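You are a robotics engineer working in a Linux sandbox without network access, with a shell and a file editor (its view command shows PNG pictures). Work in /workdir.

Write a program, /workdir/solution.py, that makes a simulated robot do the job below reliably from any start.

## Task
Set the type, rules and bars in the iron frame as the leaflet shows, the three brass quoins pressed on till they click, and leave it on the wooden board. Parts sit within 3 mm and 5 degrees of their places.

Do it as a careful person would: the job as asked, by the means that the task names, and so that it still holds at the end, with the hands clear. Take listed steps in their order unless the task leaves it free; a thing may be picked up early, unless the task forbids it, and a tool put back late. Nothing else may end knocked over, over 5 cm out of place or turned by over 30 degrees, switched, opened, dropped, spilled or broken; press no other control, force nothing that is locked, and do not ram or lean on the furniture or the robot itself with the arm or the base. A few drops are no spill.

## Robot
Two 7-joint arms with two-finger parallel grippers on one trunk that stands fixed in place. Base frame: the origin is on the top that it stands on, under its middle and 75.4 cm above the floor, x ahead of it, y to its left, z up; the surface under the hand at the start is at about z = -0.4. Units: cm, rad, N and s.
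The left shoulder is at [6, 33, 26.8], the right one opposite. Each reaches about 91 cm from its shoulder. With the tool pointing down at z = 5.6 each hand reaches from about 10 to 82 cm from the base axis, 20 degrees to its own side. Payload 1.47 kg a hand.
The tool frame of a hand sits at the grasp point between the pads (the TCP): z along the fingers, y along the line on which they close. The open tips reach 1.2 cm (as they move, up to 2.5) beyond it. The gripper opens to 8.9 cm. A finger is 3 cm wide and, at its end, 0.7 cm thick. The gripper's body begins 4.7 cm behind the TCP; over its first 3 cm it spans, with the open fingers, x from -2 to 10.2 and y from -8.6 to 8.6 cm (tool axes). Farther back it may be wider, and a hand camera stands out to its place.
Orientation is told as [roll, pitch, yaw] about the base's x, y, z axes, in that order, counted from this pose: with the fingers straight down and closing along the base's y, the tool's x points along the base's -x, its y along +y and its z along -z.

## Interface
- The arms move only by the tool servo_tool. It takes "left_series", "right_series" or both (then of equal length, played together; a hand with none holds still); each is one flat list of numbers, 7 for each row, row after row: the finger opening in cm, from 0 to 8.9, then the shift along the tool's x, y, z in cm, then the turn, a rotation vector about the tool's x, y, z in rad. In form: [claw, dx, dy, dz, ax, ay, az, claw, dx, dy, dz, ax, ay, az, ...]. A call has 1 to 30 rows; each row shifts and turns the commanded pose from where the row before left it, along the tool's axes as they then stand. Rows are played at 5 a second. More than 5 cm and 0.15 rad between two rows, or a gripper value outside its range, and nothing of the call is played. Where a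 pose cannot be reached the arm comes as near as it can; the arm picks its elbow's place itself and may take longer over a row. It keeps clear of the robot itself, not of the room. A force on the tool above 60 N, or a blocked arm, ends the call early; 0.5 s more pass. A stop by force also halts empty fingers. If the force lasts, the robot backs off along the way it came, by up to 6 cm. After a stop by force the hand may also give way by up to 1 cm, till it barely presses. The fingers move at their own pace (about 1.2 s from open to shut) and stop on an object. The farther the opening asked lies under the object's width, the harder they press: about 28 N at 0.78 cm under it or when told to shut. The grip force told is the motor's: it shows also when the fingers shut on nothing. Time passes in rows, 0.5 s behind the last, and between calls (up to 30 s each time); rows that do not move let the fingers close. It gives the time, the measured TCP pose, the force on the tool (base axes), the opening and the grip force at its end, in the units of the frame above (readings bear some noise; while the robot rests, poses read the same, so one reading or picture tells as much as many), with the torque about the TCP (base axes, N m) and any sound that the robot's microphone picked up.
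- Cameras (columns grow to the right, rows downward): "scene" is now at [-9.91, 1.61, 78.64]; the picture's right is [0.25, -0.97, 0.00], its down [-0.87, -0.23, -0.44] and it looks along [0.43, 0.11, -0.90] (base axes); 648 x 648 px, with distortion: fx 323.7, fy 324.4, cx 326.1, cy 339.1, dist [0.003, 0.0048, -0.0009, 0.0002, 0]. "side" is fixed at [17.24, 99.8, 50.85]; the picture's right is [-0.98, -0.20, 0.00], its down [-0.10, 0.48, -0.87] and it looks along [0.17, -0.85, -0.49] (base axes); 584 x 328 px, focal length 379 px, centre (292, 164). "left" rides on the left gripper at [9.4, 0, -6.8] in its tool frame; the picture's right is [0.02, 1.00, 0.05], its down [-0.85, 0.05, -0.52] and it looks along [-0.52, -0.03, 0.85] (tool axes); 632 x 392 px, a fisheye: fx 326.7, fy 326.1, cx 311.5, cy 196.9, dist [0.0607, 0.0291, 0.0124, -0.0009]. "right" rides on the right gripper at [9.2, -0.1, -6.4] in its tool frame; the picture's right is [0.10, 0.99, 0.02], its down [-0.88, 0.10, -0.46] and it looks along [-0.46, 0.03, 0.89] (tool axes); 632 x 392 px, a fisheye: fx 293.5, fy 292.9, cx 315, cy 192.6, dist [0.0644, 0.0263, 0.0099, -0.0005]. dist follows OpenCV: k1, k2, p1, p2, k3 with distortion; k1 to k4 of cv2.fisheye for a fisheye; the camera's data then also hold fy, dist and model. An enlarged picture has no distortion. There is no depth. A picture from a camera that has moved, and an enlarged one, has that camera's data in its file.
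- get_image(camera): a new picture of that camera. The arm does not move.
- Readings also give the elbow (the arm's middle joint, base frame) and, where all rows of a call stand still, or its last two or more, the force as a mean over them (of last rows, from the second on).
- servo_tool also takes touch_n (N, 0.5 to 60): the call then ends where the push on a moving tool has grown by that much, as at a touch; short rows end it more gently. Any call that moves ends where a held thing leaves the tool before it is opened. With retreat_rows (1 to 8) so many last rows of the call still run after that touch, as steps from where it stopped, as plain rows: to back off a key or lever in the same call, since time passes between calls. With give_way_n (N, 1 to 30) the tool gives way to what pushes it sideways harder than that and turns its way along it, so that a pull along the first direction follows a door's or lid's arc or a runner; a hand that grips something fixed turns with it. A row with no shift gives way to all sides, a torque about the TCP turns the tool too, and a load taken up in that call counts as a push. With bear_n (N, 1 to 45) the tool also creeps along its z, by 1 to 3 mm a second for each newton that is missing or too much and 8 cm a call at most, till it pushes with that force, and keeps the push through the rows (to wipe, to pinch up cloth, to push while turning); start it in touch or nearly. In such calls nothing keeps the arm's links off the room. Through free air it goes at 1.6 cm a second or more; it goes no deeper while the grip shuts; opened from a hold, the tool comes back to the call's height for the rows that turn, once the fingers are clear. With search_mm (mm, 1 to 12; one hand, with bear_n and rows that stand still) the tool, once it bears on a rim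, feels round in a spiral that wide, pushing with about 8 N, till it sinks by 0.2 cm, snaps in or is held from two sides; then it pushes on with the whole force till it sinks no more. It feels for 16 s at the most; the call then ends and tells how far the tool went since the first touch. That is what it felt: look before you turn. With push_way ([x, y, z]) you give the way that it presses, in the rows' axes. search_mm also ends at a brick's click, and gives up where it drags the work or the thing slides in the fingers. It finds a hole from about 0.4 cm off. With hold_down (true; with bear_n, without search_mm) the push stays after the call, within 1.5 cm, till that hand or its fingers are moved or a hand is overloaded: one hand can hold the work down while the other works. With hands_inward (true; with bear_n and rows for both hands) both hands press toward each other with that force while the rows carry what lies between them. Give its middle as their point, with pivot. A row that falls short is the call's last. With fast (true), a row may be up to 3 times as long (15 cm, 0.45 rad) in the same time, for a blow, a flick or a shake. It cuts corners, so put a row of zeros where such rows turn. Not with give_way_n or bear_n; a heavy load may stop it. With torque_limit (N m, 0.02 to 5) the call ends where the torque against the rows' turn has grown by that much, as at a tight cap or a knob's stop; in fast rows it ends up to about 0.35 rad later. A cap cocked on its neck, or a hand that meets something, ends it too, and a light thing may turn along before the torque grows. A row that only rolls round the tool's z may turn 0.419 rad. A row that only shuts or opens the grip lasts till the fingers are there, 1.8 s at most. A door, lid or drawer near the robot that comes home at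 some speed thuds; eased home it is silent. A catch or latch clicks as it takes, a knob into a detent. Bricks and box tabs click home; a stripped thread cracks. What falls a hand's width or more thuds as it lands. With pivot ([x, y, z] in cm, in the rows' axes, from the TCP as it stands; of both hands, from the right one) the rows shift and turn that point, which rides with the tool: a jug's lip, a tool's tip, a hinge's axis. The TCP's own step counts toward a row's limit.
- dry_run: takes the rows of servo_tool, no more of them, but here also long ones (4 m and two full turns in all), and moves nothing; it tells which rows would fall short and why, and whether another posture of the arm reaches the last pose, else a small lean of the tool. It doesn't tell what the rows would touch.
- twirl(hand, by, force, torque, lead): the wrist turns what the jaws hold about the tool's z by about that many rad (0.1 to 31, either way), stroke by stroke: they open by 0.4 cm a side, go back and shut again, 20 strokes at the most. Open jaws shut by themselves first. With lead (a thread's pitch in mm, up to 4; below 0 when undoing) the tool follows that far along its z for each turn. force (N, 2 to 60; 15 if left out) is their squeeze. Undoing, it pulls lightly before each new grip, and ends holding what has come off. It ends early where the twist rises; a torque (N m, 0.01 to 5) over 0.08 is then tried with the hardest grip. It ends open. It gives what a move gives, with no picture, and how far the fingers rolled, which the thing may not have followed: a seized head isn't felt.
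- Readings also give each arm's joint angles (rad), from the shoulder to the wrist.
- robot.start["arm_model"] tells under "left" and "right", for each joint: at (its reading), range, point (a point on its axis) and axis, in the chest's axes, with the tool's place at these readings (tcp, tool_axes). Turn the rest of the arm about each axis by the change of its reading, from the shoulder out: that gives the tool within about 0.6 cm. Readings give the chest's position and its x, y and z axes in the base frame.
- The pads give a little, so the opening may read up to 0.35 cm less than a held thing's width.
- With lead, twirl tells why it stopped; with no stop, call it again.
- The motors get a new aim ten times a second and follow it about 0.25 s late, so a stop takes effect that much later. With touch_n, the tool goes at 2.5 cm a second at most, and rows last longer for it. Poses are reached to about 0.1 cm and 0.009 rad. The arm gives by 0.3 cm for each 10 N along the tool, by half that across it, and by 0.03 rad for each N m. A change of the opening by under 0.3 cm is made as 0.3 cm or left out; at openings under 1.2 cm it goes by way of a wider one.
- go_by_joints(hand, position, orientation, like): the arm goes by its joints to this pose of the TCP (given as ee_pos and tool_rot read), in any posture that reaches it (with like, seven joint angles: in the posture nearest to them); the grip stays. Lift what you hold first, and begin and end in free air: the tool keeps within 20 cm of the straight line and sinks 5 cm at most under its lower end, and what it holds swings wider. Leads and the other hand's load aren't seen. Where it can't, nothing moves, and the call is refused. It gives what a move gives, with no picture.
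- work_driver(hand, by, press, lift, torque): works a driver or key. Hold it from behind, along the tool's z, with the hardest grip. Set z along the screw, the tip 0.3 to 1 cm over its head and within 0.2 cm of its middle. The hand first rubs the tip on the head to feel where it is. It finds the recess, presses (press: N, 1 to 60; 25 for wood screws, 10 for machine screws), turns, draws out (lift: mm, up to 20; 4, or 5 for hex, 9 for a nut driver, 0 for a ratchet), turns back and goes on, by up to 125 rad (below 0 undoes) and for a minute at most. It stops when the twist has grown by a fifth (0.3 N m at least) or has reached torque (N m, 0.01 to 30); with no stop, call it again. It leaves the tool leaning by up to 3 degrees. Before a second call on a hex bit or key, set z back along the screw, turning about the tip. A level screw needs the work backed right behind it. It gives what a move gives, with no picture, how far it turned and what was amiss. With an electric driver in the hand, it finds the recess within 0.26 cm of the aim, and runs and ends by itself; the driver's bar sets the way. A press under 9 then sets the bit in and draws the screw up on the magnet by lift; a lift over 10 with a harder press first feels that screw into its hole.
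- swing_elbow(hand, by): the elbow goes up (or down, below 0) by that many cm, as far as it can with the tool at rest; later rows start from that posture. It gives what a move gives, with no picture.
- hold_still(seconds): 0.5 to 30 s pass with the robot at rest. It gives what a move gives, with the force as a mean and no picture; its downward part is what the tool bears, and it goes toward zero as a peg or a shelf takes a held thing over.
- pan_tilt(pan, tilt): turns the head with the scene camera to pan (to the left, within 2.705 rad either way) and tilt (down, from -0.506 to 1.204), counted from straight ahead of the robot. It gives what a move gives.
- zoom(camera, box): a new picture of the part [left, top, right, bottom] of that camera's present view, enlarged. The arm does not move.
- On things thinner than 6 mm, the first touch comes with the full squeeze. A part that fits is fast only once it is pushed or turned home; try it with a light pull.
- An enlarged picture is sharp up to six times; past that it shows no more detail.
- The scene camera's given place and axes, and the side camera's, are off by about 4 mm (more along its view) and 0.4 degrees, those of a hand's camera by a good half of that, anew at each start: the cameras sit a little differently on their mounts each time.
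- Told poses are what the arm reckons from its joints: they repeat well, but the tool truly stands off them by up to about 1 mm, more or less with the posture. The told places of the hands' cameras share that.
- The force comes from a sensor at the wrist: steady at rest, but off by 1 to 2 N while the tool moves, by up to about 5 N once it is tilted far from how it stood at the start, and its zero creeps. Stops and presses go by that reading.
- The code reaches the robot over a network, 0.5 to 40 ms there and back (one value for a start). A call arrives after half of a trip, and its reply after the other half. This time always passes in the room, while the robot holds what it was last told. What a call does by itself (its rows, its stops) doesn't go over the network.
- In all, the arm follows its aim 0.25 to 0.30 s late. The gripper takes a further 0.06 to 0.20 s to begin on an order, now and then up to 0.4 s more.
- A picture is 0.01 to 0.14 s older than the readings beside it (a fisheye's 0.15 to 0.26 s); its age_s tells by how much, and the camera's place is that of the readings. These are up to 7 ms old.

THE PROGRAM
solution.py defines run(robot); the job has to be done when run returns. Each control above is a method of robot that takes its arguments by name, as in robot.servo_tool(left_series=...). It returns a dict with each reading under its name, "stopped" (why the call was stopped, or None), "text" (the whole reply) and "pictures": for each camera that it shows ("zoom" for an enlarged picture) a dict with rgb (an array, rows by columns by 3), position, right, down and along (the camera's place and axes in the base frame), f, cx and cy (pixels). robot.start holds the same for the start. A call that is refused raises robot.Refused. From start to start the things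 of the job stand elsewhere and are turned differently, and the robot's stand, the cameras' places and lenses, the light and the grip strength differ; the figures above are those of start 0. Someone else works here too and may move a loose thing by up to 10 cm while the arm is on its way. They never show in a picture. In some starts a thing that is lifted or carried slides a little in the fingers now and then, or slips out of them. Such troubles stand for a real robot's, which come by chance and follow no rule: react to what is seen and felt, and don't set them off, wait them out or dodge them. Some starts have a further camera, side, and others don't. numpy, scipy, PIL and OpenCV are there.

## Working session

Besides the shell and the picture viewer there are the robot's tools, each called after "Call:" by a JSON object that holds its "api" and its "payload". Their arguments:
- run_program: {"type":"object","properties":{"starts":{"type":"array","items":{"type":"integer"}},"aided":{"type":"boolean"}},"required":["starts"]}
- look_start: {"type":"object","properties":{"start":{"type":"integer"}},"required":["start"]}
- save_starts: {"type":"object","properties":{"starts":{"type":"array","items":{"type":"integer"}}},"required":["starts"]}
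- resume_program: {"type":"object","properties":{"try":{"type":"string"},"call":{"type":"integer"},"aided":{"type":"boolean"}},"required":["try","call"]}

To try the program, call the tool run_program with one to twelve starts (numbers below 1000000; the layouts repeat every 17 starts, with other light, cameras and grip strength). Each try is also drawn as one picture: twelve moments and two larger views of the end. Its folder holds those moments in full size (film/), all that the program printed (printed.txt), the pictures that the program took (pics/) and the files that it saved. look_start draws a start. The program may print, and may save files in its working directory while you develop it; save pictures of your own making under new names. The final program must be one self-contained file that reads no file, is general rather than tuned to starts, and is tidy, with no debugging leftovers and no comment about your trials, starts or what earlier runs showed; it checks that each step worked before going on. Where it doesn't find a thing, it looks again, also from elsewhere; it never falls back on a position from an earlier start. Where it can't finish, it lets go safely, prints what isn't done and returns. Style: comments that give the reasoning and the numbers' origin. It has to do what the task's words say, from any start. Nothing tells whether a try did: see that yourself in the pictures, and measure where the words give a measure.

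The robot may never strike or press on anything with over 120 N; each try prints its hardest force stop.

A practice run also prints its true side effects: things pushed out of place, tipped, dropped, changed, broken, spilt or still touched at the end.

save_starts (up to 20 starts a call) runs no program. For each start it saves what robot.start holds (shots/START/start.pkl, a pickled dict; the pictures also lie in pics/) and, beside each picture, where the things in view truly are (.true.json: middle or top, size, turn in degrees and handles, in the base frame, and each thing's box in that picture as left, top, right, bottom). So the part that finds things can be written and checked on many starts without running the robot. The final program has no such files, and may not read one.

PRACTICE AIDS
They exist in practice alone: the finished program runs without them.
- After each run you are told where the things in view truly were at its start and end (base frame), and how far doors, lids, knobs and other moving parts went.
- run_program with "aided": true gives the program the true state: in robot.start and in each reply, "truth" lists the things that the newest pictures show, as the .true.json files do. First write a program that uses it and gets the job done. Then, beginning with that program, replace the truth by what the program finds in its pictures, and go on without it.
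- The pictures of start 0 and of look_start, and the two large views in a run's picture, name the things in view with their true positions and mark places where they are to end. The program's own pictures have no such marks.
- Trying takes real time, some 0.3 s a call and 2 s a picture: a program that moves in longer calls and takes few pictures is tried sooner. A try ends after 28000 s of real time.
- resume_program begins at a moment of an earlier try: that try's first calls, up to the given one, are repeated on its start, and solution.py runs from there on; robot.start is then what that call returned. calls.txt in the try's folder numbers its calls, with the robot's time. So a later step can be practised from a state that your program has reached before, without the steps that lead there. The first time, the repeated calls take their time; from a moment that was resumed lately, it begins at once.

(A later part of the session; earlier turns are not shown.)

```bash
cd /workdir && cat src/a_head.py src/b_shapes.py src/d_arm.py
```

```text
"""Set the letterpress forme "OPEN STUDIO" in the iron frame and lock it with the quoins.

Every part is found by matching the edges of its solid model in the pictures.
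A finger needs room beside the part that it holds, so a part is set down a
finger's thickness short of its place and then slid home towards the frame's red
corner, which squares it up against its neighbours.  Lengths are in cm, angles
in rad, forces in N; a pose is a 4 x 4 matrix in the robot's base frame.
"""
import itertools
import re
from collections import Counter, namedtuple

import cv2
import numpy as np
from scipy import fft
from scipy.spatial.transform import Rotation

PI = np.pi
X, Y, Z = np.eye(3)


class Trouble(Exception):
    """A step did not work; the message says what was seen or felt."""


class Hemmed(Trouble):
    """The fingers have no room beside a part."""


class Lost(Exception):
    """A thing has been looked for everywhere, in vain."""


# ---------------------------------------------------------------- geometry

def turn(vector):
    """The rotation matrix of a rotation vector."""
    return cv2.Rodrigues(np.asarray(vector, float))[0]


def make_pose(position=(0, 0, 0), axes=np.eye(3)):
    pose = np.eye(4)
    pose[:3, :3], pose[:3, 3] = axes, position
    return pose


def flat_pose(x, y, z, yaw=0.0):
    return make_pose((x, y, z), turn(Z * yaw))


def inverse(pose):
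    return make_pose(-pose[:3, 3] @ pose[:3, :3], pose[:3, :3].T)


def apply(pose, points):
    return np.asarray(points, float) @ pose[:3, :3].T + pose[:3, 3]


def shifted(pose, shift):
    return make_pose(pose[:3, 3] + shift, pose[:3, :3])


def yaw_of(pose):
    return np.arctan2(pose[1, 0], pose[0, 0])


def wrap(angle, period=2 * PI):
    return (angle + period / 2) % period - period / 2


def mismatch(one, two):
    """The distance and the angle between two poses."""
    return (np.linalg.norm(one[:3, 3] - two[:3, 3]),
            Rotation.from_matrix(one[:3, :3].T @ two[:3, :3]).magnitude())


def unit(vectors):
    return vectors / np.maximum(np.linalg.norm(vectors, axis=-1, keepdims=True), 1e-9)


class Box:
    """A solid block between the corners `low` and `high`, given in the axes of `pose`."""

    def __init__(self, pose, low, high):
        low, high = np.array(low, float), np.array(high, float)
        self.axes = pose[:3, :3]
        self.middle = apply(pose, (low + high) / 2)
        self.half = abs(high - low) / 2
        self.foot, self.top = self.middle[2] + np.array([-1, 1]) * (abs(self.axes[2]) @ self.half)

    def upper_face(self):
        """Which of its axes stands most nearly upright, that axis pointing up, and the height."""
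        k = np.argmax(abs(self.axes[2]))
        return k, self.axes[:, k] * np.sign(self.axes[2, k]), 2 * self.half[k]

    def corners(self):
        signs = np.array(list(itertools.product((-1, 1), repeat=3)))
        return self.middle + (signs * self.half) @ self.axes.T

    def gap(self, other):
        return least_gap([self], [other])

    def distance(self, points):
        outside = abs((points - self.middle) @ self.axes) - self.half
        return np.linalg.norm(np.maximum(outside, 0), axis=-1)

    def hides(self, eye, points):
        """Which sight lines pass through the block before they reach their points."""
        start = (eye - self.middle) @ self.axes
        rays = (points - eye) @ self.axes + 1e-9
        one, two = (-self.half - start) / rays, (self.half - start) / rays
        enter, leave = np.minimum(one, two).max(-1), np.maximum(one, two).min(-1)
        return (enter < leave) & (enter < 1) & (enter > 0)


def least_gap(boxes, others, sideways=False):
    """The least clearance between two groups of blocks; below 0 they overlap.

    Each pair is measured along the way that parts it best: across a face, or across two edges.
    With `sideways`, what passes over a thing by a millimetre counts as well clear of it.
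    """
    if not others:
        return 99.0
    (a, at_a, half_a), (b, at_b, half_b) = (
        map(np.array, zip(*((box.axes.T, box.middle, box.half) for box in group)))
        for group in (boxes, others))
    a, b = np.broadcast_arrays(a[:, None], b)
    across = unit(np.cross(a.repeat(3, 2), np.tile(b, (3, 1))) + 1e-6)
    ways = np.concatenate([a, b, across], 2).swapaxes(2, 3)
    gaps = (abs((at_b - at_a[:, None])[:, :, None] @ ways)
            - half_a[:, None, None] @ abs(a @ ways) - half_b[:, None] @ abs(b @ ways)).max((2, 3))
    if sideways:
        gaps += 9 * np.greater.outer([box.foot for box in boxes], [box.top + 0.09 for box in others])
    return gaps.min()


# ---------------------------------------------------------------- the kit
# Sizes of the kit's parts, measured on them and on the leaflet's view from above.
# A part's own origin is the middle of its foot.

BODY, TYPE_HIGH, LINE = 2.0, 2.33, 4.2      # a block's height, that with its relief, its length
FRAME_SIZE, WALL, BED = (22.2, 16.9, 2.0), 1.4, 0.5     # BED: thickness of the frame's floor
BOARD_HALF, BOARD_THICK = np.array([41, 15]), 0.9
CORNER = np.array([WALL - FRAME_SIZE[0] / 2, FRAME_SIZE[1] / 2 - WALL])    # inside the red mark
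HOMEWARD = np.array([-X, Y])        # the ways to that corner, in the frame's axes
PINS = [(-6.44, -6.04), (3.16, -6.04), (8.66, 1.61)]
PIN_RADIUS, PIN_HIGH = 0.23, 0.95
QUOIN_PROFILE = [(0.8, 0.0), (1.0, 0.95), (1.0, 1.6), (0.7, 1.6), (0.7, 3.1)]    # radius, z


def rounded(x, y, r, quarters):
    """Corner arcs of radius r of the rectangle +-x, +-y; quarter 0 is the upper right one."""
    points = []
    for q in quarters:
        sx, sy = ((1, 1), (-1, 1), (-1, -1), (1, -1))[q]
        points += [(sx * (x - r) + r * np.cos(a), sy * (y - r) + r * np.sin(a))
                   for a in (q + np.linspace(0, 1, 5)) * PI / 2]
    return points


def with_half_turn(points):
    return points + [(-x, -y) for x, y in points]


def rectangle(x, y):
    return with_half_turn([(x, -y), (x, y)])


# Block width and the outlines of the mirrored relief, which lies to the left of each outline.
TYPE = {
    "star": (2.1, [with_half_turn([(.85, 0), (.32, .34), (0, 1.5), (-.32, .34)])]),
    "N": (3.3, [with_half_turn([(-1.45, 1.8), (-1.45, -1.8), (-.73, -1.8), (.83, .65),
                                (.83, -1.8)])]),
    "E": (2.5, [[(-1.05, 1.8), (-1.05, 1.18), (.43, 1.18), (.43, .31), (-.74, .31), (-.74, -.31),
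                 (.43, -.31), (.43, -1.18), (-1.05, -1.18), (-1.05, -1.8), (1.05, -1.8),
                 (1.05, 1.8)]]),
    "P": (2.8, [[(1.2, 1.8), (-.1, 1.8), (-.75, 1.6), (-1.2, 1.02), (-1.2, .27), (-.75, -.32),
                 (-.1, -.53), (.58, -.53), (.58, -1.8), (1.2, -1.8)],
                [(.58, 1.18), (.58, .09), (-.05, .09), (-.4, .22), (-.58, .48), (-.58, .8),
                 (-.4, 1.06), (-.05, 1.18)]]),
    "O": (3.2, [rounded(1.4, 1.8, 1.17, (0, 1, 2, 3)),
                rounded(.78, 1.18, .55, (0, 1, 2, 3))[::-1]]),
    "I": (1.4, [rectangle(.32, 1.8)]),
    "D": (3.1, [rounded(1.35, 1.8, 1.17, (1, 2)) + [(1.35, -1.8), (1.35, 1.8)],
                (rounded(.73, 1.18, .55, (1, 2)) + [(.73, -1.18), (.73, 1.18)])[::-1]]),
    "U": (3.0, [[(-.68, 1.8), (-1.3, 1.8)] + rounded(1.3, 1.8, 1.17, (2, 3))
                + [(1.3, 1.8), (.68, 1.8)] + rounded(.68, 1.18, .55, (2, 3))[::-1]]),
    "T": (2.75, [[(1.18, 1.8), (-1.18, 1.8), (-1.18, 1.18), (-.31, 1.18), (-.31, -1.8),
                  (.31, -1.8), (.31, 1.18), (1.18, 1.18)]]),
    "S": (2.55, [with_half_turn([(.69, 1.59), (.02, 1.8), (-.61, 1.63), (-1, 1.2), (-1.07, .95),
                                 (-.48, .77), (-.28, 1.11), (0, 1.18), (.29, 1.09), (.45, .87),
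                                 (.44, .65), (.13, .45), (-.67, .13), (-1.06, -.41),
                                 (-1.06, -1.07)])]),
}


class Shape:
    """A solid, as points along its edges.

    Each point has the normals of the two faces that meet there and shows when the
    number of those that face the camera lies in its range.  `marked` points outline
    the relief, whose `ink` ("dark" or "red") tells which way the colour changes.
    """

    def __init__(self, size, stuff, ink=None, period=PI):
        self.size, self.stuff, self.ink = np.array(size, float), stuff, ink
        self.period = period        # the turn after which it looks the same; 0 if it is round
        self.slender, self.rows = size[0] > 5 * size[1], []

    def line(self, a, b, one, two, facing=(1, 2), marked=False, count=None):
        a, b = np.array(a, float), np.array(b, float)
        # Short edges get more than their share of points: they alone tell where a bar ends.
        count = count or int(np.clip(np.linalg.norm(b - a) / 0.45, 6, 24))
        for share in (np.arange(count) + 0.5) / count:
            self.rows.append([*(a + (b - a) * share), *unit(b - a), *one, *two, *facing, marked])

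    def sides(self, outline):
        corners = np.c_[outline, np.zeros(len(outline))]
        for a, b in zip(corners, np.roll(corners, -1, 0)):
            yield a, b, np.cross(unit(b - a), Z)

    def block(self, high):
        for a, b, out in self.sides(rectangle(*self.size[:2] / 2)):
            self.line(a + Z * high, b + Z * high, Z, out)
            self.line(a, b, -Z, out)
            self.line(b, b + Z * high, out, unit(b - a), facing=(1, 1), count=3)
        return self

    def relief(self, outlines, low, high):
        # Where the relief's flank shows, its colour ends at the foot, elsewhere at the top.
        for a, b, out in itertools.chain(*map(self.sides, outlines)):
            count = int(np.clip(round(np.linalg.norm(b - a) / 0.22), 1, 30))
            self.line(a + Z * high, b + Z * high, Z, -out, (2, 2), True, count)
            self.line(a + Z * low, b + Z * low, Z, out, (2, 2), True, count)
        return self

    def finish(self):
        self.rows = np.array(self.rows)
        return self

    def edges(self, pose, eye):
        """The edge points that face the eye: places, directions, and which are marked."""
        sight = apply(inverse(pose), eye) - self.rows[:, :3]
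        facing = sum((sight * self.rows[:, k:k + 3]).sum(1) > 0 for k in (6, 9))
        rows = self.rows[(facing >= self.rows[:, 12]) & (facing <= self.rows[:, 13])]
        return apply(pose, rows[:, :3]), rows[:, 3:6] @ pose[:3, :3].T, rows[:, 14] > 0

    def box(self, pose, grow=0.0):
        return Box(pose, self.size * (-.5, -.5, 0) - grow, self.size * (.5, .5, 1) + grow)


def frame_shape():
    shape = Shape(FRAME_SIZE, "iron", "red", 2 * PI).block(FRAME_SIZE[2])
    top = Z * FRAME_SIZE[2]
    for a, b, out in shape.sides(rectangle(*abs(CORNER))):
        shape.line(a + top, b + top, Z, Z)
        shape.line(a + Z * BED, b + Z * BED, Z, -out, facing=(2, 2))
    mark = np.array(rectangle(1.45, 0.52)) + (-9.6, 7.75)
    return shape.relief([mark], top[2], top[2]).finish()


def quoin_shape(facets=24):
    radius, high = np.max(QUOIN_PROFILE, 0)
    shape = Shape((2 * radius, 2 * radius, high), "brass", period=0)
    for k in range(facets):
        before, out, after = (turn(Z * 2 * PI * (k + d) / facets) @ X for d in (-.5, 0, .5))
        along = np.cross(Z, out) * 0.05
        for (r0, z0), (r1, z1) in zip(QUOIN_PROFILE, QUOIN_PROFILE[1:]):
            if z1 > z0:
                slope = Z * (r0 - r1) / (z1 - z0)
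                shape.line(out * r0 + Z * z0, out * r1 + Z * z1, before + slope, after + slope,
                           facing=(1, 1), count=4)
        # The knob, whose top is bevelled, hides the far side of the lower rims.
        rims = [*QUOIN_PROFILE[:3:2], (0.62, high)]
        for (r, z), face in zip(rims, (out - 0.3 * Z, out + 0.15 * Z, Z)):
            shape.line(out * r + Z * z - along, out * r + Z * z + along, face, face, count=1)
    return shape.finish()


def make_shapes():
    shapes = {"frame": frame_shape(), "quoin": quoin_shape()}
    for name, (width, outlines) in TYPE.items():
        shape = Shape((width, LINE, TYPE_HIGH), "wood", "red" if name == "star" else "dark",
                      PI if name in ("star", "N", "O", "I", "S") else 2 * PI)
        shapes[name] = shape.block(BODY).relief(outlines, BODY, TYPE_HIGH).finish()
    rule = Shape((16.0, 0.8, TYPE_HIGH), "wood", "red").block(BODY)
    shapes["rule"] = rule.relief([rectangle(7.95, 0.13)], BODY, TYPE_HIGH).finish()
    for name, length in (("long bar", 16.0), ("short bar", 10.8)):
        shapes[name] = Shape((length, 1.2, 1.78), "hardwood").block(1.78).finish()
    return shapes


SHAPES = make_shapes()


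# ---------------------------------------------------------------- the arms

WIDE = 8.9
TOUCH = 3.5     # clear of the force reading's 2 N of error, a third of what shifts the frame
HIGH = 14.0     # a height of the TCP at which a hand, even a loaded one, is 5 cm over all parts
DOWN = np.diag([-1.0, 1.0, -1.0])       # the tool's axes at zero roll, pitch and yaw
SHOULDERS = {"left": np.array([6.0, 33.0]), "right": np.array([6.0, -33.0])}
# A finger is a plate with a rib on its back that starts a little above the tip.
FINGER_HALF, PLATE, RIB_HALF, RIB, RIB_START = 1.5, 0.68, 0.8, 1.25, 0.78
PAD = 0.6       # from the tip to the middle of the patch that holds a part


def tip_reach(opening):
    """How far the tips stand beyond the TCP: they swing on 5.47 cm links, from 1.2 to 2.5."""
    return 2.5 - 5.47 + np.sqrt(5.47 ** 2 - (opening / 2 - 0.9) ** 2)


def tool_axes(heading, lean=0.0):
    """Fingers down at this yaw; a lean above 0 raises the camera's side of the hand."""
    return turn(Z * heading) @ DOWN @ turn(Y * lean)


def heading_of(pose):
    return np.arctan2(-pose[0, 1], pose[1, 1])


def finger_boxes(pose, opening, closed=None, grow=0.0):
    """The room that the fingers take between the openings `closed` and `opening`."""
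    closed = opening if closed is None else closed
    inner, outer, tip = closed / 2 - grow, opening / 2 + grow, tip_reach(closed) + grow
    return [Box(pose, (-half - grow, side * inner, tip - 4.5),
                (half + grow, side * (outer + thick), tip - start))
            for half, thick, start in ((FINGER_HALF, PLATE, 0), (RIB_HALF, RIB, RIB_START))
            for side in (-1, 1)]


def palm_boxes(pose, opening):
    """The fingers' linkages, the gripper's body and the camera."""
    knuckle = tip_reach(opening) - 4.0
    links = [Box(pose, (-1.4, side * (opening / 2 - 0.2), -9),
                 (1.4, side * (opening / 2 + out), knuckle - back))
             for out, back in ((1.8, 0), (4.2, 1.2)) for side in (-1, 1)]
    return links + [Box(pose, (-3.8, -5.2, -18), (3.2, 5.2, -4.7)),
                    Box(pose, (7.6, -2, -9.5), (11, 2, -5.6))]


class Arm:
    """One arm.  `aim` follows the pose that the robot was last told, from which rows count."""

    def __init__(self, robot, name):
        self.robot, self.name, self.shoulder = robot, name, SHOULDERS[name]
        self.side = np.sign(self.shoulder[1])
        self.reply = robot.start
        self.aim, self.claw, self.clicks = self.pose, WIDE, 0
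        model = robot.start["arm_model"][name]
        self.wrist_sense = -np.sign(np.dot(model["axis"][6], np.array(model["tool_axes"])[2]))
        self.lens = robot.start["pictures"][name]
        axes = np.array([self.lens[k] for k in ("right", "down", "along")]).T
        self.mount = inverse(self.pose) @ make_pose(self.lens["position"], axes)
        self.camera_error = np.zeros(6)
        self.level = None       # the board's height as this arm feels it
        self.fixtures = []      # tall things to keep clear of on the way
        self.load = 0.0         # how far from the tool's axis the part that it carries stands out
        self.mishaps = []       # poses at which the present step went wrong

    @property
    def pose(self):
        axes = Rotation.from_euler("xyz", self.reply[self.name + "_tool_rot"]).as_matrix()
        return make_pose(self.reply[self.name + "_ee_pos"], axes @ DOWN)

    @property
    def opening(self):
        return self.reply[self.name + "_grip_width"]

    @property
    def force(self):
        return np.array(self.reply[self.name + "_wrist_force"])

    @property
    def joints(self):
        return self.reply[self.name + "_joint angles"]

    def rows(self, goals, claw, step, spin):
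        rows, start = [], self.aim
        for goal, length in zip(goals, np.broadcast_to(step, len(goals))):
            shift = goal[:3, 3] - start[:3, 3]
            twist = Rotation.from_matrix(start[:3, :3].T @ goal[:3, :3]).as_rotvec()
            n = int(np.ceil(max(np.linalg.norm(shift) / length, np.linalg.norm(twist) / spin, 0.1)))
            for k in range(n):
                axes = start[:3, :3] @ turn(twist * k / n)
                rows.append([claw, *(shift @ axes / n), *(twist / n)])
            start = goal
        return rows

    def series(self, rows):
        return {self.name + "_series": [float(value) for row in rows for value in row]}

    def play(self, rows, **options):
        """Play the rows, listening for a catch to take; False if something stopped them."""
        for k in range(0, len(rows), 30):
            self.reply = self.robot.servo_tool(**self.series(rows[k:k + 30]), **options)
            self.clicks += bool(re.search("heard:.*(snap|click)", self.reply["text"]))
            if self.reply["stopped"]:
                return False
        return True

    def move(self, *goals, claw=None, step=4.0, rest=0, **options):
        """Go through the poses in straight lines, `step` cm a row; True if the tool got there."""
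        self.claw = self.claw if claw is None else float(np.clip(claw, 0, WIDE))
        rows = self.rows(goals, self.claw, step, 0.145) + [[self.claw] + [0] * 6] * rest
        goal = goals[-1] if goals else self.aim
        played = self.play(rows, **options)
        miss = inverse(goal) @ self.pose
        twist = Rotation.from_matrix(miss[:3, :3]).as_rotvec()
        if not played or np.linalg.norm(miss[:3, 3]) > 0.4 or np.linalg.norm(twist) > 0.04:
            self.aim = self.pose
            return False
        # Each arrival is off by a chance half millimetre; only a lasting offset is taken over.
        self.aim = goal @ make_pose(0.3 * miss[:3, 3], turn(0.3 * twist)) if goals else goal
        return True

    def stalled_over(self, goal):
        """Whether the last move ended straight above the goal, to keep clear of the robot's body."""
        return "robot's body" in self.reply["text"] and unit((self.pose - goal)[:3, 3])[2] > 0.9

    def feel(self, *goals, step, claw=None):
        """Like move, but it ends at a touch.

        Near its base the folded arm may stall on the way down, with the elbow on the wrong
        side.  It swings the elbow over by itself if it starts some 2 cm higher.
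        """
        arrived = self.move(*goals, claw=claw, step=step, touch_n=TOUCH)
        if not arrived and self.stalled_over(goals[-1]):
            stall = self.aim
            self.rise(3)
            arrived = self.move(stall, goals[-1], step=(1, np.min(step)), touch_n=TOUCH)
            if not arrived and self.stalled_over(goals[-1]):
                raise Trouble(f"the {self.name} arm is in its own way")
        return arrived

    def rise(self, by):
        return self.move(shifted(self.aim, Z * by), step=1.2)

    def press(self, most):
        """From a touch, bear down ever harder till it clicks or the force is reached; then ease off.

        Under load the arm gives outward, by about 1 cm to 25 N, so each step also
        yields to the sideways force.  A step adds 8 N at the most.
        """
        start, zero, clicks = self.aim, self.force, self.clicks
        for _ in range(20):
            goal = shifted(self.aim, (*(self.force - zero)[:2] / 25, -0.24))
            if not self.play(self.rows([goal], self.claw, 0.2, 1)):
                self.aim = self.pose
                return
            self.aim = goal
            if self.clicks > clicks or (self.force - zero)[2] > most or self.pose[2, 3] < start[2, 3] - 0.7:
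                break
        self.move(start, step=0.6)

    def grip(self, opening):
        self.move(claw=opening, rest=1)

    def holds(self, width):
        # The pads give, so the opening reads up to 0.35 cm short.
        return -0.45 < self.opening - width < 0.2

    def polar(self, pose):
        """Bearing and distance from the shoulder, and the wrist's winding from 0 to 2 pi.

        The last joint's two ends both lie where the camera is on the shoulder's side.
        """
        x, y = pose[:2, 3] - self.shoulder
        bearing = np.arctan2(y, x)
        return np.array([bearing, np.hypot(x, y), (heading_of(pose) - bearing) % (2 * PI)])

    def effort(self, *poses):
        """A price for visiting the poses.

        It counts reach, turning, nearing the wrist's ends, and doing again what just failed.
        """
        _, radii, windings = np.transpose([self.polar(pose) for pose in (self.aim, *poses)])
        repeats = [mismatch(*pair) for pair in itertools.product(poses, self.mishaps)]
        return (radii[1] / 10 + 0.15 * abs(np.diff(windings)).sum()
                + 4 * np.maximum(abs(windings[1:] - PI) - 2.7, 0).sum()
                + 2 * sum(distance < 8 and angle < 0.6 for distance, angle in repeats))

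    def turning_spot(self, position):
        """The nearest place at which the hand can turn right round.

        The camera sweeps 11 cm about the tool, 6 cm above the TCP, and the arm's
        own base leaves it room from some 24 cm off the shoulder's axis.
        """
        steps = np.mgrid[-25:26, -25:26, :1].reshape(3, -1).T
        spots = position + steps
        free = np.linalg.norm(spots[:, :2] - self.shoulder, axis=1) > 24
        free &= (steps[:, 0] >= 0) | (spots[:, 0] > self.shoulder[0])
        for box in self.fixtures:
            free &= (box.distance(spots + 6 * Z) > 12.5) & (box.distance(spots - 2 * Z) > self.load)
        return spots[np.argmin(np.linalg.norm(steps, axis=1) + 99 * ~free)]

    def route(self, goal, height):
        """Poses up to `height`, round the arm's base and down, turning the way the wrist allows."""
        up, over = (shifted(pose, Z * max(0, height - pose[2, 3])) for pose in (self.aim, goal))
        start, end = self.polar(up), self.polar(over)
        wrist = PI + self.wrist_sense * self.joints[6]
        start[2] = wrist + wrap(start[2] - wrist)
        if abs(start[2] + wrap(end[2] - start[2]) - PI) < PI + 0.15:
            end[2] = start[2] + wrap(end[2] - start[2])
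        tilts = [turn(-Z * heading_of(pose)) @ pose[:3, :3] for pose in (up, over)]
        twist = Rotation.from_matrix(tilts[0].T @ tilts[1]).as_rotvec()
        swing, _, wind = end - start
        poses = [self.aim, up]
        if mismatch(up, over)[0] > 8 or abs(swing + wind) > 0.3:
            n = int(np.ceil(max(abs(swing), abs(swing + wind), 0.1) / 0.42))
            for share in np.linspace(0, 1, n + 1):
                bearing, radius, winding = start + (end - start) * share
                x, y = self.shoulder + radius * np.array([np.cos(bearing), np.sin(bearing)])
                x = min(x, max(up[0, 3], over[0, 3], self.shoulder[0] + 27))    # no wide swing ahead
                spot = np.array([x, y, np.interp(share, (0, 1), (up[2, 3], over[2, 3]))])
                axes = turn(Z * (bearing + winding)) @ tilts[0] @ turn(twist * share)
                poses.append(make_pose(self.turning_spot(spot), axes))
        poses += [over, goal]
        return [pose for last, pose in zip(poses, poses[1:]) if sum(mismatch(last, pose)) > 1e-3]

    def unwind(self, pose):
        """Go by the joints to a free spot over the pose, with the arm in one upright plane.

        The first and third joint wind up against each other as the arm folds and
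        stretches, till one is at its end.  The tool may sink by 5 cm on this way.
        """
        self.rise(max(0, HIGH - self.aim[2, 3]))
        self.move(make_pose(self.turning_spot(self.aim[:3, 3]), self.aim[:3, :3]), step=2.5)
        pose = make_pose(self.turning_spot(np.r_[pose[:2, 3], max(pose[2, 3], HIGH)]), pose[:3, :3])
        bearing, _, winding = self.polar(pose)
        plain = [-self.side * bearing, 0, 0, 2.4, 0, 0.9, self.wrist_sense * (winding - PI)]
        try:
            self.reply = self.robot.go_by_joints(
                hand=self.name, position=pose[:3, 3].tolist(), like=np.array(plain).tolist(),
                orientation=Rotation.from_matrix(pose[:3, :3] @ DOWN).as_euler("xyz").tolist())
        except self.robot.Refused:
            return
        self.aim = self.pose

    def limber_up(self, goal):
        """Unwind before a long way, on which a wound arm winds up further; else only if need be.

        With a load it is put off, since it takes the hand high up.
        """
        early = 1.0 if self.opening > self.claw + 0.25 else 0.6
        if abs(self.joints[2]) > (early if mismatch(self.aim, goal)[0] > 12 else 1.35):
            self.unwind(self.aim)

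    def travel(self, goal, height, claw=None, step=4.0):
        """Go to the goal by way of that height; True if the tool got there."""
        self.limber_up(goal)
        # Two rows of rest, because a picture is up to a quarter second older than the readings.
        arrived = self.move(*self.route(goal, height), claw=claw, step=step, rest=2)
        if not arrived and not self.reply["stopped"]:
            self.unwind(goal)
            arrived = self.move(*self.route(goal, height), step=step, rest=2)
        return arrived

    def reaches(self, pose):
        """Whether the arm could come down to the pose from where it is."""
        self.limber_up(pose)
        try:
            rows = self.rows(self.route(pose, pose[2, 3] + 6), 5, 99, 9)
            return "fall short" not in self.robot.dry_run(**self.series(rows))["text"]
        except self.robot.Refused:
            return False

    def park(self, bearing=0.7):
        """Stand off to the arm's own side."""
        x, y = self.shoulder + 32 * np.array([np.cos(bearing), self.side * np.sin(bearing)])
        goal = make_pose((x, y, 26), tool_axes(self.side * (bearing + PI / 2)))
        if np.linalg.norm(goal - self.pose) > 0.5:
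            self.travel(goal, HIGH)

    def outline(self):
        return finger_boxes(self.pose, self.opening, grow=0.12) + palm_boxes(self.pose, self.opening)

    def look(self, box=None):
        """A view from the hand's camera; with `box`, that part of it enlarged."""
        if box is None:
            picture = self.robot.get_image(camera=self.name)["pictures"][self.name]
        else:
            picture = self.robot.zoom(camera=self.name, box=box)["pictures"]["zoom"]
        view = View(picture, self.outline())
        view.correct(self.camera_error)
        return view
```

```bash
cd /workdir && cat src/f_job.py
```

```text
# ---------------------------------------------------------------- handling a part

SQUEEZE = 0.8       # so far under a part's width the jaws press with their full 28 N
RELEASE = 0.36      # just over the least change of the opening that the jaws make
CLEAR = 4.0         # over the board; the tallest part stands 3.6 cm high in the frame

Grasp = namedtuple("Grasp", "arm pose width opening goal")


def holds(part):
    """Ways to take a part by its upper side: what speaks against each, the tool's pose, the width."""
    box = part.box()
    upward, up, high = box.upper_face()
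    play = box.half[0] - 0.1 if part.shape.slender else 1.0 if part.face_up() else 1.5
    sides = [(box.axes[:, k] * sign, 2 * box.half[k], play)
             for k in range(3) for sign in (-1, 1) if k != upward and box.half[k] < 3]
    # Heights of the tips over the part's underside, with their drawbacks.  The higher ones keep
    # the ribs above the neighbours, or the tips above the frame's wall.
    heights = {0.55: 0, 1.25: 1.5, 1.6: 5}
    if not part.face_up():
        heights = {max(0.2, high - 0.7): 3, max(0.2, high - 1.3): 0}
        if part.kind == "quoin":
            # Between a bar and the wall only the fingers' corners get at it, in line with the gap.
            heights = {1.2: 3, 0.5: 0}
            sides += [(turn(up * skew) @ closing, width, play) for skew in (0.1, -0.1, 0.2, -0.2)
                      for closing, width, play in sides if width > 3]
    elif part.shape.stuff == "hardwood":
        heights = {1.05: 0}     # high up, for the way it is laid
    elif part.kind == "quoin":
        radius, shoulder = QUOIN_PROFILE[3]
        sides = [(box.axes @ turn(Z * k * PI / 6) @ X, 2 * radius, 0) for k in range(12)]
        heights = {shoulder + 0.35: 0}     # clear of the bar beside its seat
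    for (closing, width, play), tips, lean in itertools.product(
            sides, heights, (0, 0.25, -0.25, 0.5, -0.5, 0.8)):
        lengthwise = np.cross(up, closing)
        axes = np.c_[lengthwise, closing, -up] @ turn(Y * lean)
        pad = box.middle + up * (tips - high / 2 + FINGER_HALF * abs(np.sin(lean)) + PAD * np.cos(lean))
        for along in np.unique(np.linspace(-play, play, 5 if play < 2 else 9)):
            position = pad + lengthwise * along - axes[:, 2] * (tip_reach(width) - PAD)
            drawback = heights[tips] + 3 * abs(lean) + 0.5 * abs(along)
            yield drawback, make_pose(position, axes), width


def receptions(part, width):
    """Ways for the other hand to take over a held part, a quarter turn nearer to its top.

    Gives what speaks against each, and the grasp, with its pose in the part's axes.
    """
    def outline(pose, closed):
        return finger_boxes(pose, closed + 1.2, closed) + palm_boxes(pose, closed + 1.2)

    giver = outline(np.eye(4), width)
    by_its_foot = part.pose[2, 2] > 0.7
    for lie in [turn(way * PI / 2) for way in (Y, -Y)] if by_its_foot else [np.eye(3)]:
        goal = make_pose(axes=lie)
        for drawback, pose, across in holds(Part(part.kind, goal)):
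            grasp = Grasp(None, inverse(goal) @ pose, across, across + 1.2, goal)
            taker = part.pose @ grasp.pose
            room = least_gap(outline(taker, across), giver) if abs(taker[2, 2]) < 0.5 else 0
            if room > 0.3:
                yield drawback + 5 * max(0, 0.9 - room), grasp


class Handler(Bench):
    """Takes parts up and puts them down."""

    def __init__(self, robot):
        super().__init__(robot)
        self.held = None        # the grasp and the part, with its pose in the tool's axes
        self.tried = []         # answers on reach, kept for like poses

    def reaches(self, arm, pose):
        for other, earlier, answer in self.tried:
            distance, angle = mismatch(earlier, pose)
            if other is arm and distance < 0.7 and angle < 0.1:
                return answer
        self.make_way(arm)
        self.tried.append((arm, pose, arm.reaches(pose)))
        return self.tried[-1][2]

    def choose_grasp(self, part, goals, to_pass):
        """The best grasp to bring the part to one of the goals, or `to_pass` it to the other hand."""
        box = part.box()
        solids = self.solids(box.middle, 20, part) + self.fixtures
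        solids += [floor for floor in self.ground()
                   if floor.top > box.foot + 0.3 or not self.lies_flat(part)]
        options = []
        for drawback, pose, width in holds(part):
            room = least_gap(finger_boxes(pose, width), solids, sideways=True)
            opening = width + min(room, 1.2)    # half of the room on either face of a finger
            if room < 0.3 or least_gap(palm_boxes(pose, opening), solids) < 0.5:
                continue
            for arm, goal in itertools.product(self.arms, goals):
                end = goal @ inverse(part.pose) @ pose
                cost = drawback + 3 * max(0, 0.9 - room) + arm.effort(pose, end)
                if part.shape.stuff == "hardwood" and self.in_frame(goal[:3, 3]):
                    # A bar is held by the end that is to stand out past the lines.
                    pad = apply(inverse(self.frame) @ end, Z * (tip_reach(width) - PAD))
                    cost += 2.5 * (HOMEWARD @ pad).sum()
                options.append((cost, end, Grasp(arm, pose, width, opening, goal)))
        for _, end, grasp in sorted(options, key=lambda option: option[0]):
            held = Part(part.kind, inverse(grasp.pose) @ part.pose)
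            if ((not to_pass or any(receptions(held, grasp.width)))
                    and self.reaches(grasp.arm, grasp.pose) and self.reaches(grasp.arm, end)):
                return grasp
        raise Hemmed(f"no hand can get at the {part.kind}")

    def take(self, part, goals, to_pass=False):
        """Look at the part on the way down, till it stays where it is expected, and grip it."""
        self.subject, self.tried, height = part, [], 6.0
        grasp = self.choose_grasp(part, goals, to_pass)
        for _ in range(6):
            arm, last = grasp.arm, grasp
            self.make_way(arm)
            over = shifted(grasp.pose, Z * height)
            if not arm.travel(over, over[2, 3], grasp.opening):
                raise Trouble(f"the hand did not get over the {part.kind}")
            self.inspect(arm, part)
            grasp = self.choose_grasp(part, goals, to_pass)
            distance, angle = mismatch(last.pose, grasp.pose)
            same = grasp.arm is arm and distance < 2.2 and angle < 0.3
            if same and height < 6:
                break
            height = 3.0 if same else 6.0
        else:
            raise Trouble(f"the looks at the {part.kind} do not agree")
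        self.close_on(part, grasp)
        self.loose.remove(part)
        return grasp

    def close_on(self, part, grasp):
        arm, closing = grasp.arm, grasp.pose[:3, 1]
        start = shifted(grasp.pose, 2.6 * unit(Z - closing * closing[2]))
        if not arm.feel(start, grasp.pose, claw=grasp.opening, step=0.5):
            raise Trouble(f"the fingers met something on the way down to the {part.kind}")
        # Where a quoin lies in the gap beside a bar, the fingers' corners go as deep as they can.
        if part.kind == "quoin" and not part.face_up() and self.in_frame(part.box().middle):
            if not arm.feel(shifted(grasp.pose, -0.4 * Z), step=0.1):
                arm.rise(0.05)
        arm.grip(grasp.width - SQUEEZE)
        if not arm.holds(grasp.width):
            arm.grip(grasp.opening)
            raise Trouble(f"the fingers did not close on the {part.kind}")
        # The pads centre and square the part; along them it stays where it was.
        hold = inverse(grasp.pose) @ part.pose
        hold[::2, 3] = (inverse(arm.pose) @ part.pose)[::2, 3]
        self.held = grasp, Part(part.kind, hold)

    def carry(self, goal):
        """Bring the held part over the goal, and look there how it sits in the fingers."""
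        (arm, _, width, _, _), part = self.held
        over = goal @ inverse(part.pose)
        over[2, 3] = max(pose[2, 3] - part.shape.box(pose @ part.pose).foot
                         for pose in (arm.aim, over)) + self.level + CLEAR
        arm.load = np.linalg.norm(part.box().corners()[:, :2], axis=1).max()
        arrived = arm.travel(over, over[2, 3], step=2.5)
        arm.load = 0.0
        if not arrived or not arm.holds(width):
            raise Trouble(f"the {part.kind} did not come along")
        return self.check_hold()

    def check_hold(self):
        """See how far the held part has slid down between the pads; gives the view.

        A rule or bar runs straight under the camera, which cannot tell its depth: that is left to touch.
        """
        arm, part = self.held[0].arm, self.held[1]
        view, shape, was, closing = arm.look(), part.shape, arm.pose @ part.pose, arm.pose[:3, 1]
        fingers, view.blocks = view.blocks, []      # the camera looks in between the pads
        down = unit(closing * closing[2] - Z)
        free = np.array([[*closing, 0, 0, 0], [*down, 0, 0, 0], [0, 0, 0, *down]])
        poses = [refine([view], shape, shifted(was, down * far), free) for far in np.linspace(0, 1.2, 7)]
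        pose, score = best((pose, judge(view, shape, pose) - 0.1 * mismatch(pose, was)[0]) for pose in poses)
        slide = (pose - was)[:3, 3] @ down
        log("    INHAND", part.kind, round(slide, 2), 0, round(score, 2))
        _rel((pose, score), view, shape, was, 0)
        if score > LIKELY and slide > 0.2 and not shape.slender:
            log("    SLID", part.kind, round(slide, 2))
            part.pose = inverse(arm.pose) @ shifted(was, slide * down)
        view.blocks = fingers + [shape.box(arm.pose @ part.pose, 0.2)]
        return view

    def lower(self, down):
        """Let the held part down till it bears; gives how far the tool then is above `down`."""
        (arm, _, width, _, _), part = self.held
        arm.move(shifted(down, Z * 3), step=1.5)
        arm.feel(shifted(down, Z * 0.4), shifted(down, -Z * 0.5), step=(0.5, 0.15))
        if not arm.holds(width):
            raise Trouble(f"the {part.kind} left the fingers")
        return arm.pose[2, 3] - down[2, 3]

    def release(self, floor, by=RELEASE):
        """Leave the held part on that floor and draw the fingers out."""
        (arm, _, width, _, _), part = self.held
        part.pose = levelled(part.shape, arm.pose @ part.pose, arm.level + floor)
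        self.subject, self.held = part, None
        self.loose.append(part)
        arm.grip(width + by)
        arm.move(shifted(arm.aim, Z * 3.5), step=1.0)
        return part

    # -- putting things right

    def put_aside(self):
        """Lay the held part at a free place on the board, on the face turned away from the hand."""
        (arm, _, width, _, goal), part = self.held
        solids, options = self.solids(self.frame[:3, 3], 99) + self.fixtures, []
        solids.append(SHAPES["frame"].box(self.frame))
        for x, y, eighth in itertools.product(range(-36, 37, 2), range(-11, 12, 2), range(8)):
            pose = resting(part.shape, turn(Z * eighth * PI / 4) @ goal[:3, :3],
                           *apply(self.board, (x, y, 0)))
            box, tool = part.shape.box(pose), pose @ inverse(part.pose)
            if ((abs(apply(inverse(self.board), box.corners()))[:, :2] < BOARD_HALF - 2).all()
                    and arm.polar(tool)[1] < 62 and all(a.polar(tool)[1] > 20 for a in self.arms)):
                options.append((0.3 * arm.effort(tool) - min(least_gap([box], solids), 3.5), tool))
        for _, tool in sorted(options, key=lambda option: option[0])[:200]:
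            if least_gap(palm_boxes(tool, width + 1.2), solids) > 0.5 and self.reaches(arm, tool):
                self.carry(tool @ part.pose)
                if self.lower(tool) < 1.6:
                    return self.release(0, 1.2)
                break
        raise Trouble(f"the {part.kind} cannot be laid aside")

    def hand_over(self):
        """Pass the held part to the other hand; the two meet at a right angle, both slanting down."""
        (giver, _, width, _, _), part = self.held
        taker = next(arm for arm in self.arms if arm is not giver)
        _, grasp = min(receptions(part, width), key=lambda option: option[0], default=(0, None))
        if not grasp:
            return
        theirs = (part.pose @ grasp.pose)[:3, 2]
        axes = Rotation.align_vectors([-Z, -giver.side * Y], [unit(Z + theirs), unit(Z - theirs)])[0]
        axes, back = axes.as_matrix(), make_pose(-10 * Z)

        def room(meeting):
            boxes = palm_boxes(meeting, WIDE) + palm_boxes(meeting @ part.pose @ grasp.pose, WIDE)
            return min(5, least_gap([*boxes, part.shape.box(meeting @ part.pose)], self.fixtures))

        spots = itertools.product((30, 27, 24, 21), (0, -5, 5), [self.level + 10])
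        meeting = max((make_pose(spot - axes @ part.box().middle, axes) for spot in spots), key=room)
        if not (giver.travel(meeting @ back, HIGH, step=2.5)
                and taker.travel(meeting @ part.pose @ grasp.pose @ back, HIGH, grasp.opening)
                and giver.move(meeting, step=1.5, rest=2)):
            raise Trouble(f"the hands did not meet with the {part.kind}")
        self.check_hold()
        pose = giver.pose @ part.pose @ grasp.pose
        taker.feel(pose @ make_pose(-6 * Z), pose, step=0.5)
        if mismatch(taker.pose, pose)[0] < 0.4:
            taker.grip(grasp.width - SQUEEZE)
        if taker.holds(grasp.width):
            self.held = grasp._replace(arm=taker), Part(part.kind, inverse(grasp.pose))
            giver.grip(width + 1.2)
        else:
            taker.grip(grasp.opening)
        for arm in sorted(self.arms, key=lambda arm: arm is self.held[0].arm):
            arm.move(arm.aim @ back, step=1.2)

    def move_aside(self, part, turning=False):
        """Move a part to a free place; `turning` it, if it can be, a quarter turn towards face up."""
        goals = [levelled(part.shape, part.pose, part.box().foot)]
        try:
            self.take(part, goals, turning)
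        except Hemmed:
            if not turning:
                raise
            return self.move_aside(part)
        if turning:
            self.hand_over()
            self.make_way(self.held[0].arm)
        return self.put_aside()

    def drag_clear(self, part):
        """Draw a part away from what hems it in, with the shut fingertips on its top."""
        box = part.box()
        arm, solids = self.nearest_arm(box.middle), self.solids(box.middle, 16, part) + self.fixtures

        def merit(shift):
            rooms = [least_gap([part.shape.box(shifted(part.pose, shift * share))], solids, True)
                     for share in np.linspace(0, 1, 7)]
            return min(rooms[-1], 2) + 9 * (min(rooms) - rooms[0]) + 0.01 * shift[0]

        shift = max((turn(Z * (yaw_of(self.frame) + k * PI / 8)) @ X * far
                     for k in range(16) for far in (1, 2, 3)), key=merit)
        spot = np.r_[box.middle[:2], box.top + tip_reach(0)] + 0.3 * unit(shift)
        top = min((make_pose(spot, tool_axes(yaw_of(self.frame) + k * PI / 4)) for k in range(8)),
                  key=lambda pose: arm.effort(pose) - 9 * min(0.3, least_gap(
                      finger_boxes(pose, 0) + palm_boxes(pose, 0), solids)))
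        if not arm.travel(shifted(top, Z * 2), top[2, 3] + 4, 0):
            raise Trouble(f"no hand reaches the {part.kind}")
        arm.grip(0)
        if not arm.feel(shifted(top, Z * (box.middle[2] - box.top)), step=0.15):
            arm.move(rest=5, bear_n=4)
            arm.move(shifted(arm.aim, shift), step=0.2, bear_n=4)
        arm.rise(5)
        self.loose.remove(part)
        self.search(part.kind, box.middle)

    def make_room(self, part):
        for other in sorted(self.loose, key=lambda other: other.box().gap(part.box())):
            if other is not part and other.box().gap(part.box()) < 2.5:
                try:
                    return self.move_aside(other)
                except Hemmed:
                    continue
        self.subject = part
        return self.drag_clear(part)

    def lift_clear(self):
        """Lift the hands off the work and open the empty ones; note where a part has left them."""
        for arm in self.arms:
            holding = self.held and self.held[0].arm is arm
            arm.grip(arm.claw if holding else arm.opening + RELEASE)
            if holding and not arm.holds(self.held[0].width):
                self.subject, self.held, holding = self.held[1], None, False
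                self.subject.pose = arm.pose @ self.subject.pose
            arm.rise(max(0, self.level + 10 - arm.aim[2, 3]))
            if not holding:
                arm.grip(WIDE)

    def recover(self):
        """After a step has gone wrong, see anew where the frame and the part concerned are."""
        for arm in self.arms:
            arm.mishaps.append(arm.aim)
        self.lift_clear()
        seen = self.find_frame(self.head_views())
        seen[2, 3] = self.frame[2, 3]
        distance, angle = mismatch(seen, self.frame)
        if distance > 1 or angle > 0.05:    # more than the head's camera errs
            self.frame = seen
        if self.held and self.held[0].arm.holds(self.held[0].width):
            return self.put_aside()
        self.lift_clear()
        self.loose = [part for part in self.loose if part is not self.subject]
        if self.subject and self.subject.kind in self.missing():
            self.search(self.subject.kind, self.subject.box().middle)

    def let_go(self):
        """Put down what is still held, at a free place or else right below, and stand off."""
        self.lift_clear()
        try:
            if self.held:
                self.put_aside()
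        except Trouble:
            arm = self.held[0].arm
            arm.move(shifted(arm.aim, Z * (self.level - arm.aim[2, 3])), step=0.3, touch_n=TOUCH)
            self.release(0, 1.2)
        for arm in self.arms:
            arm.park()
```

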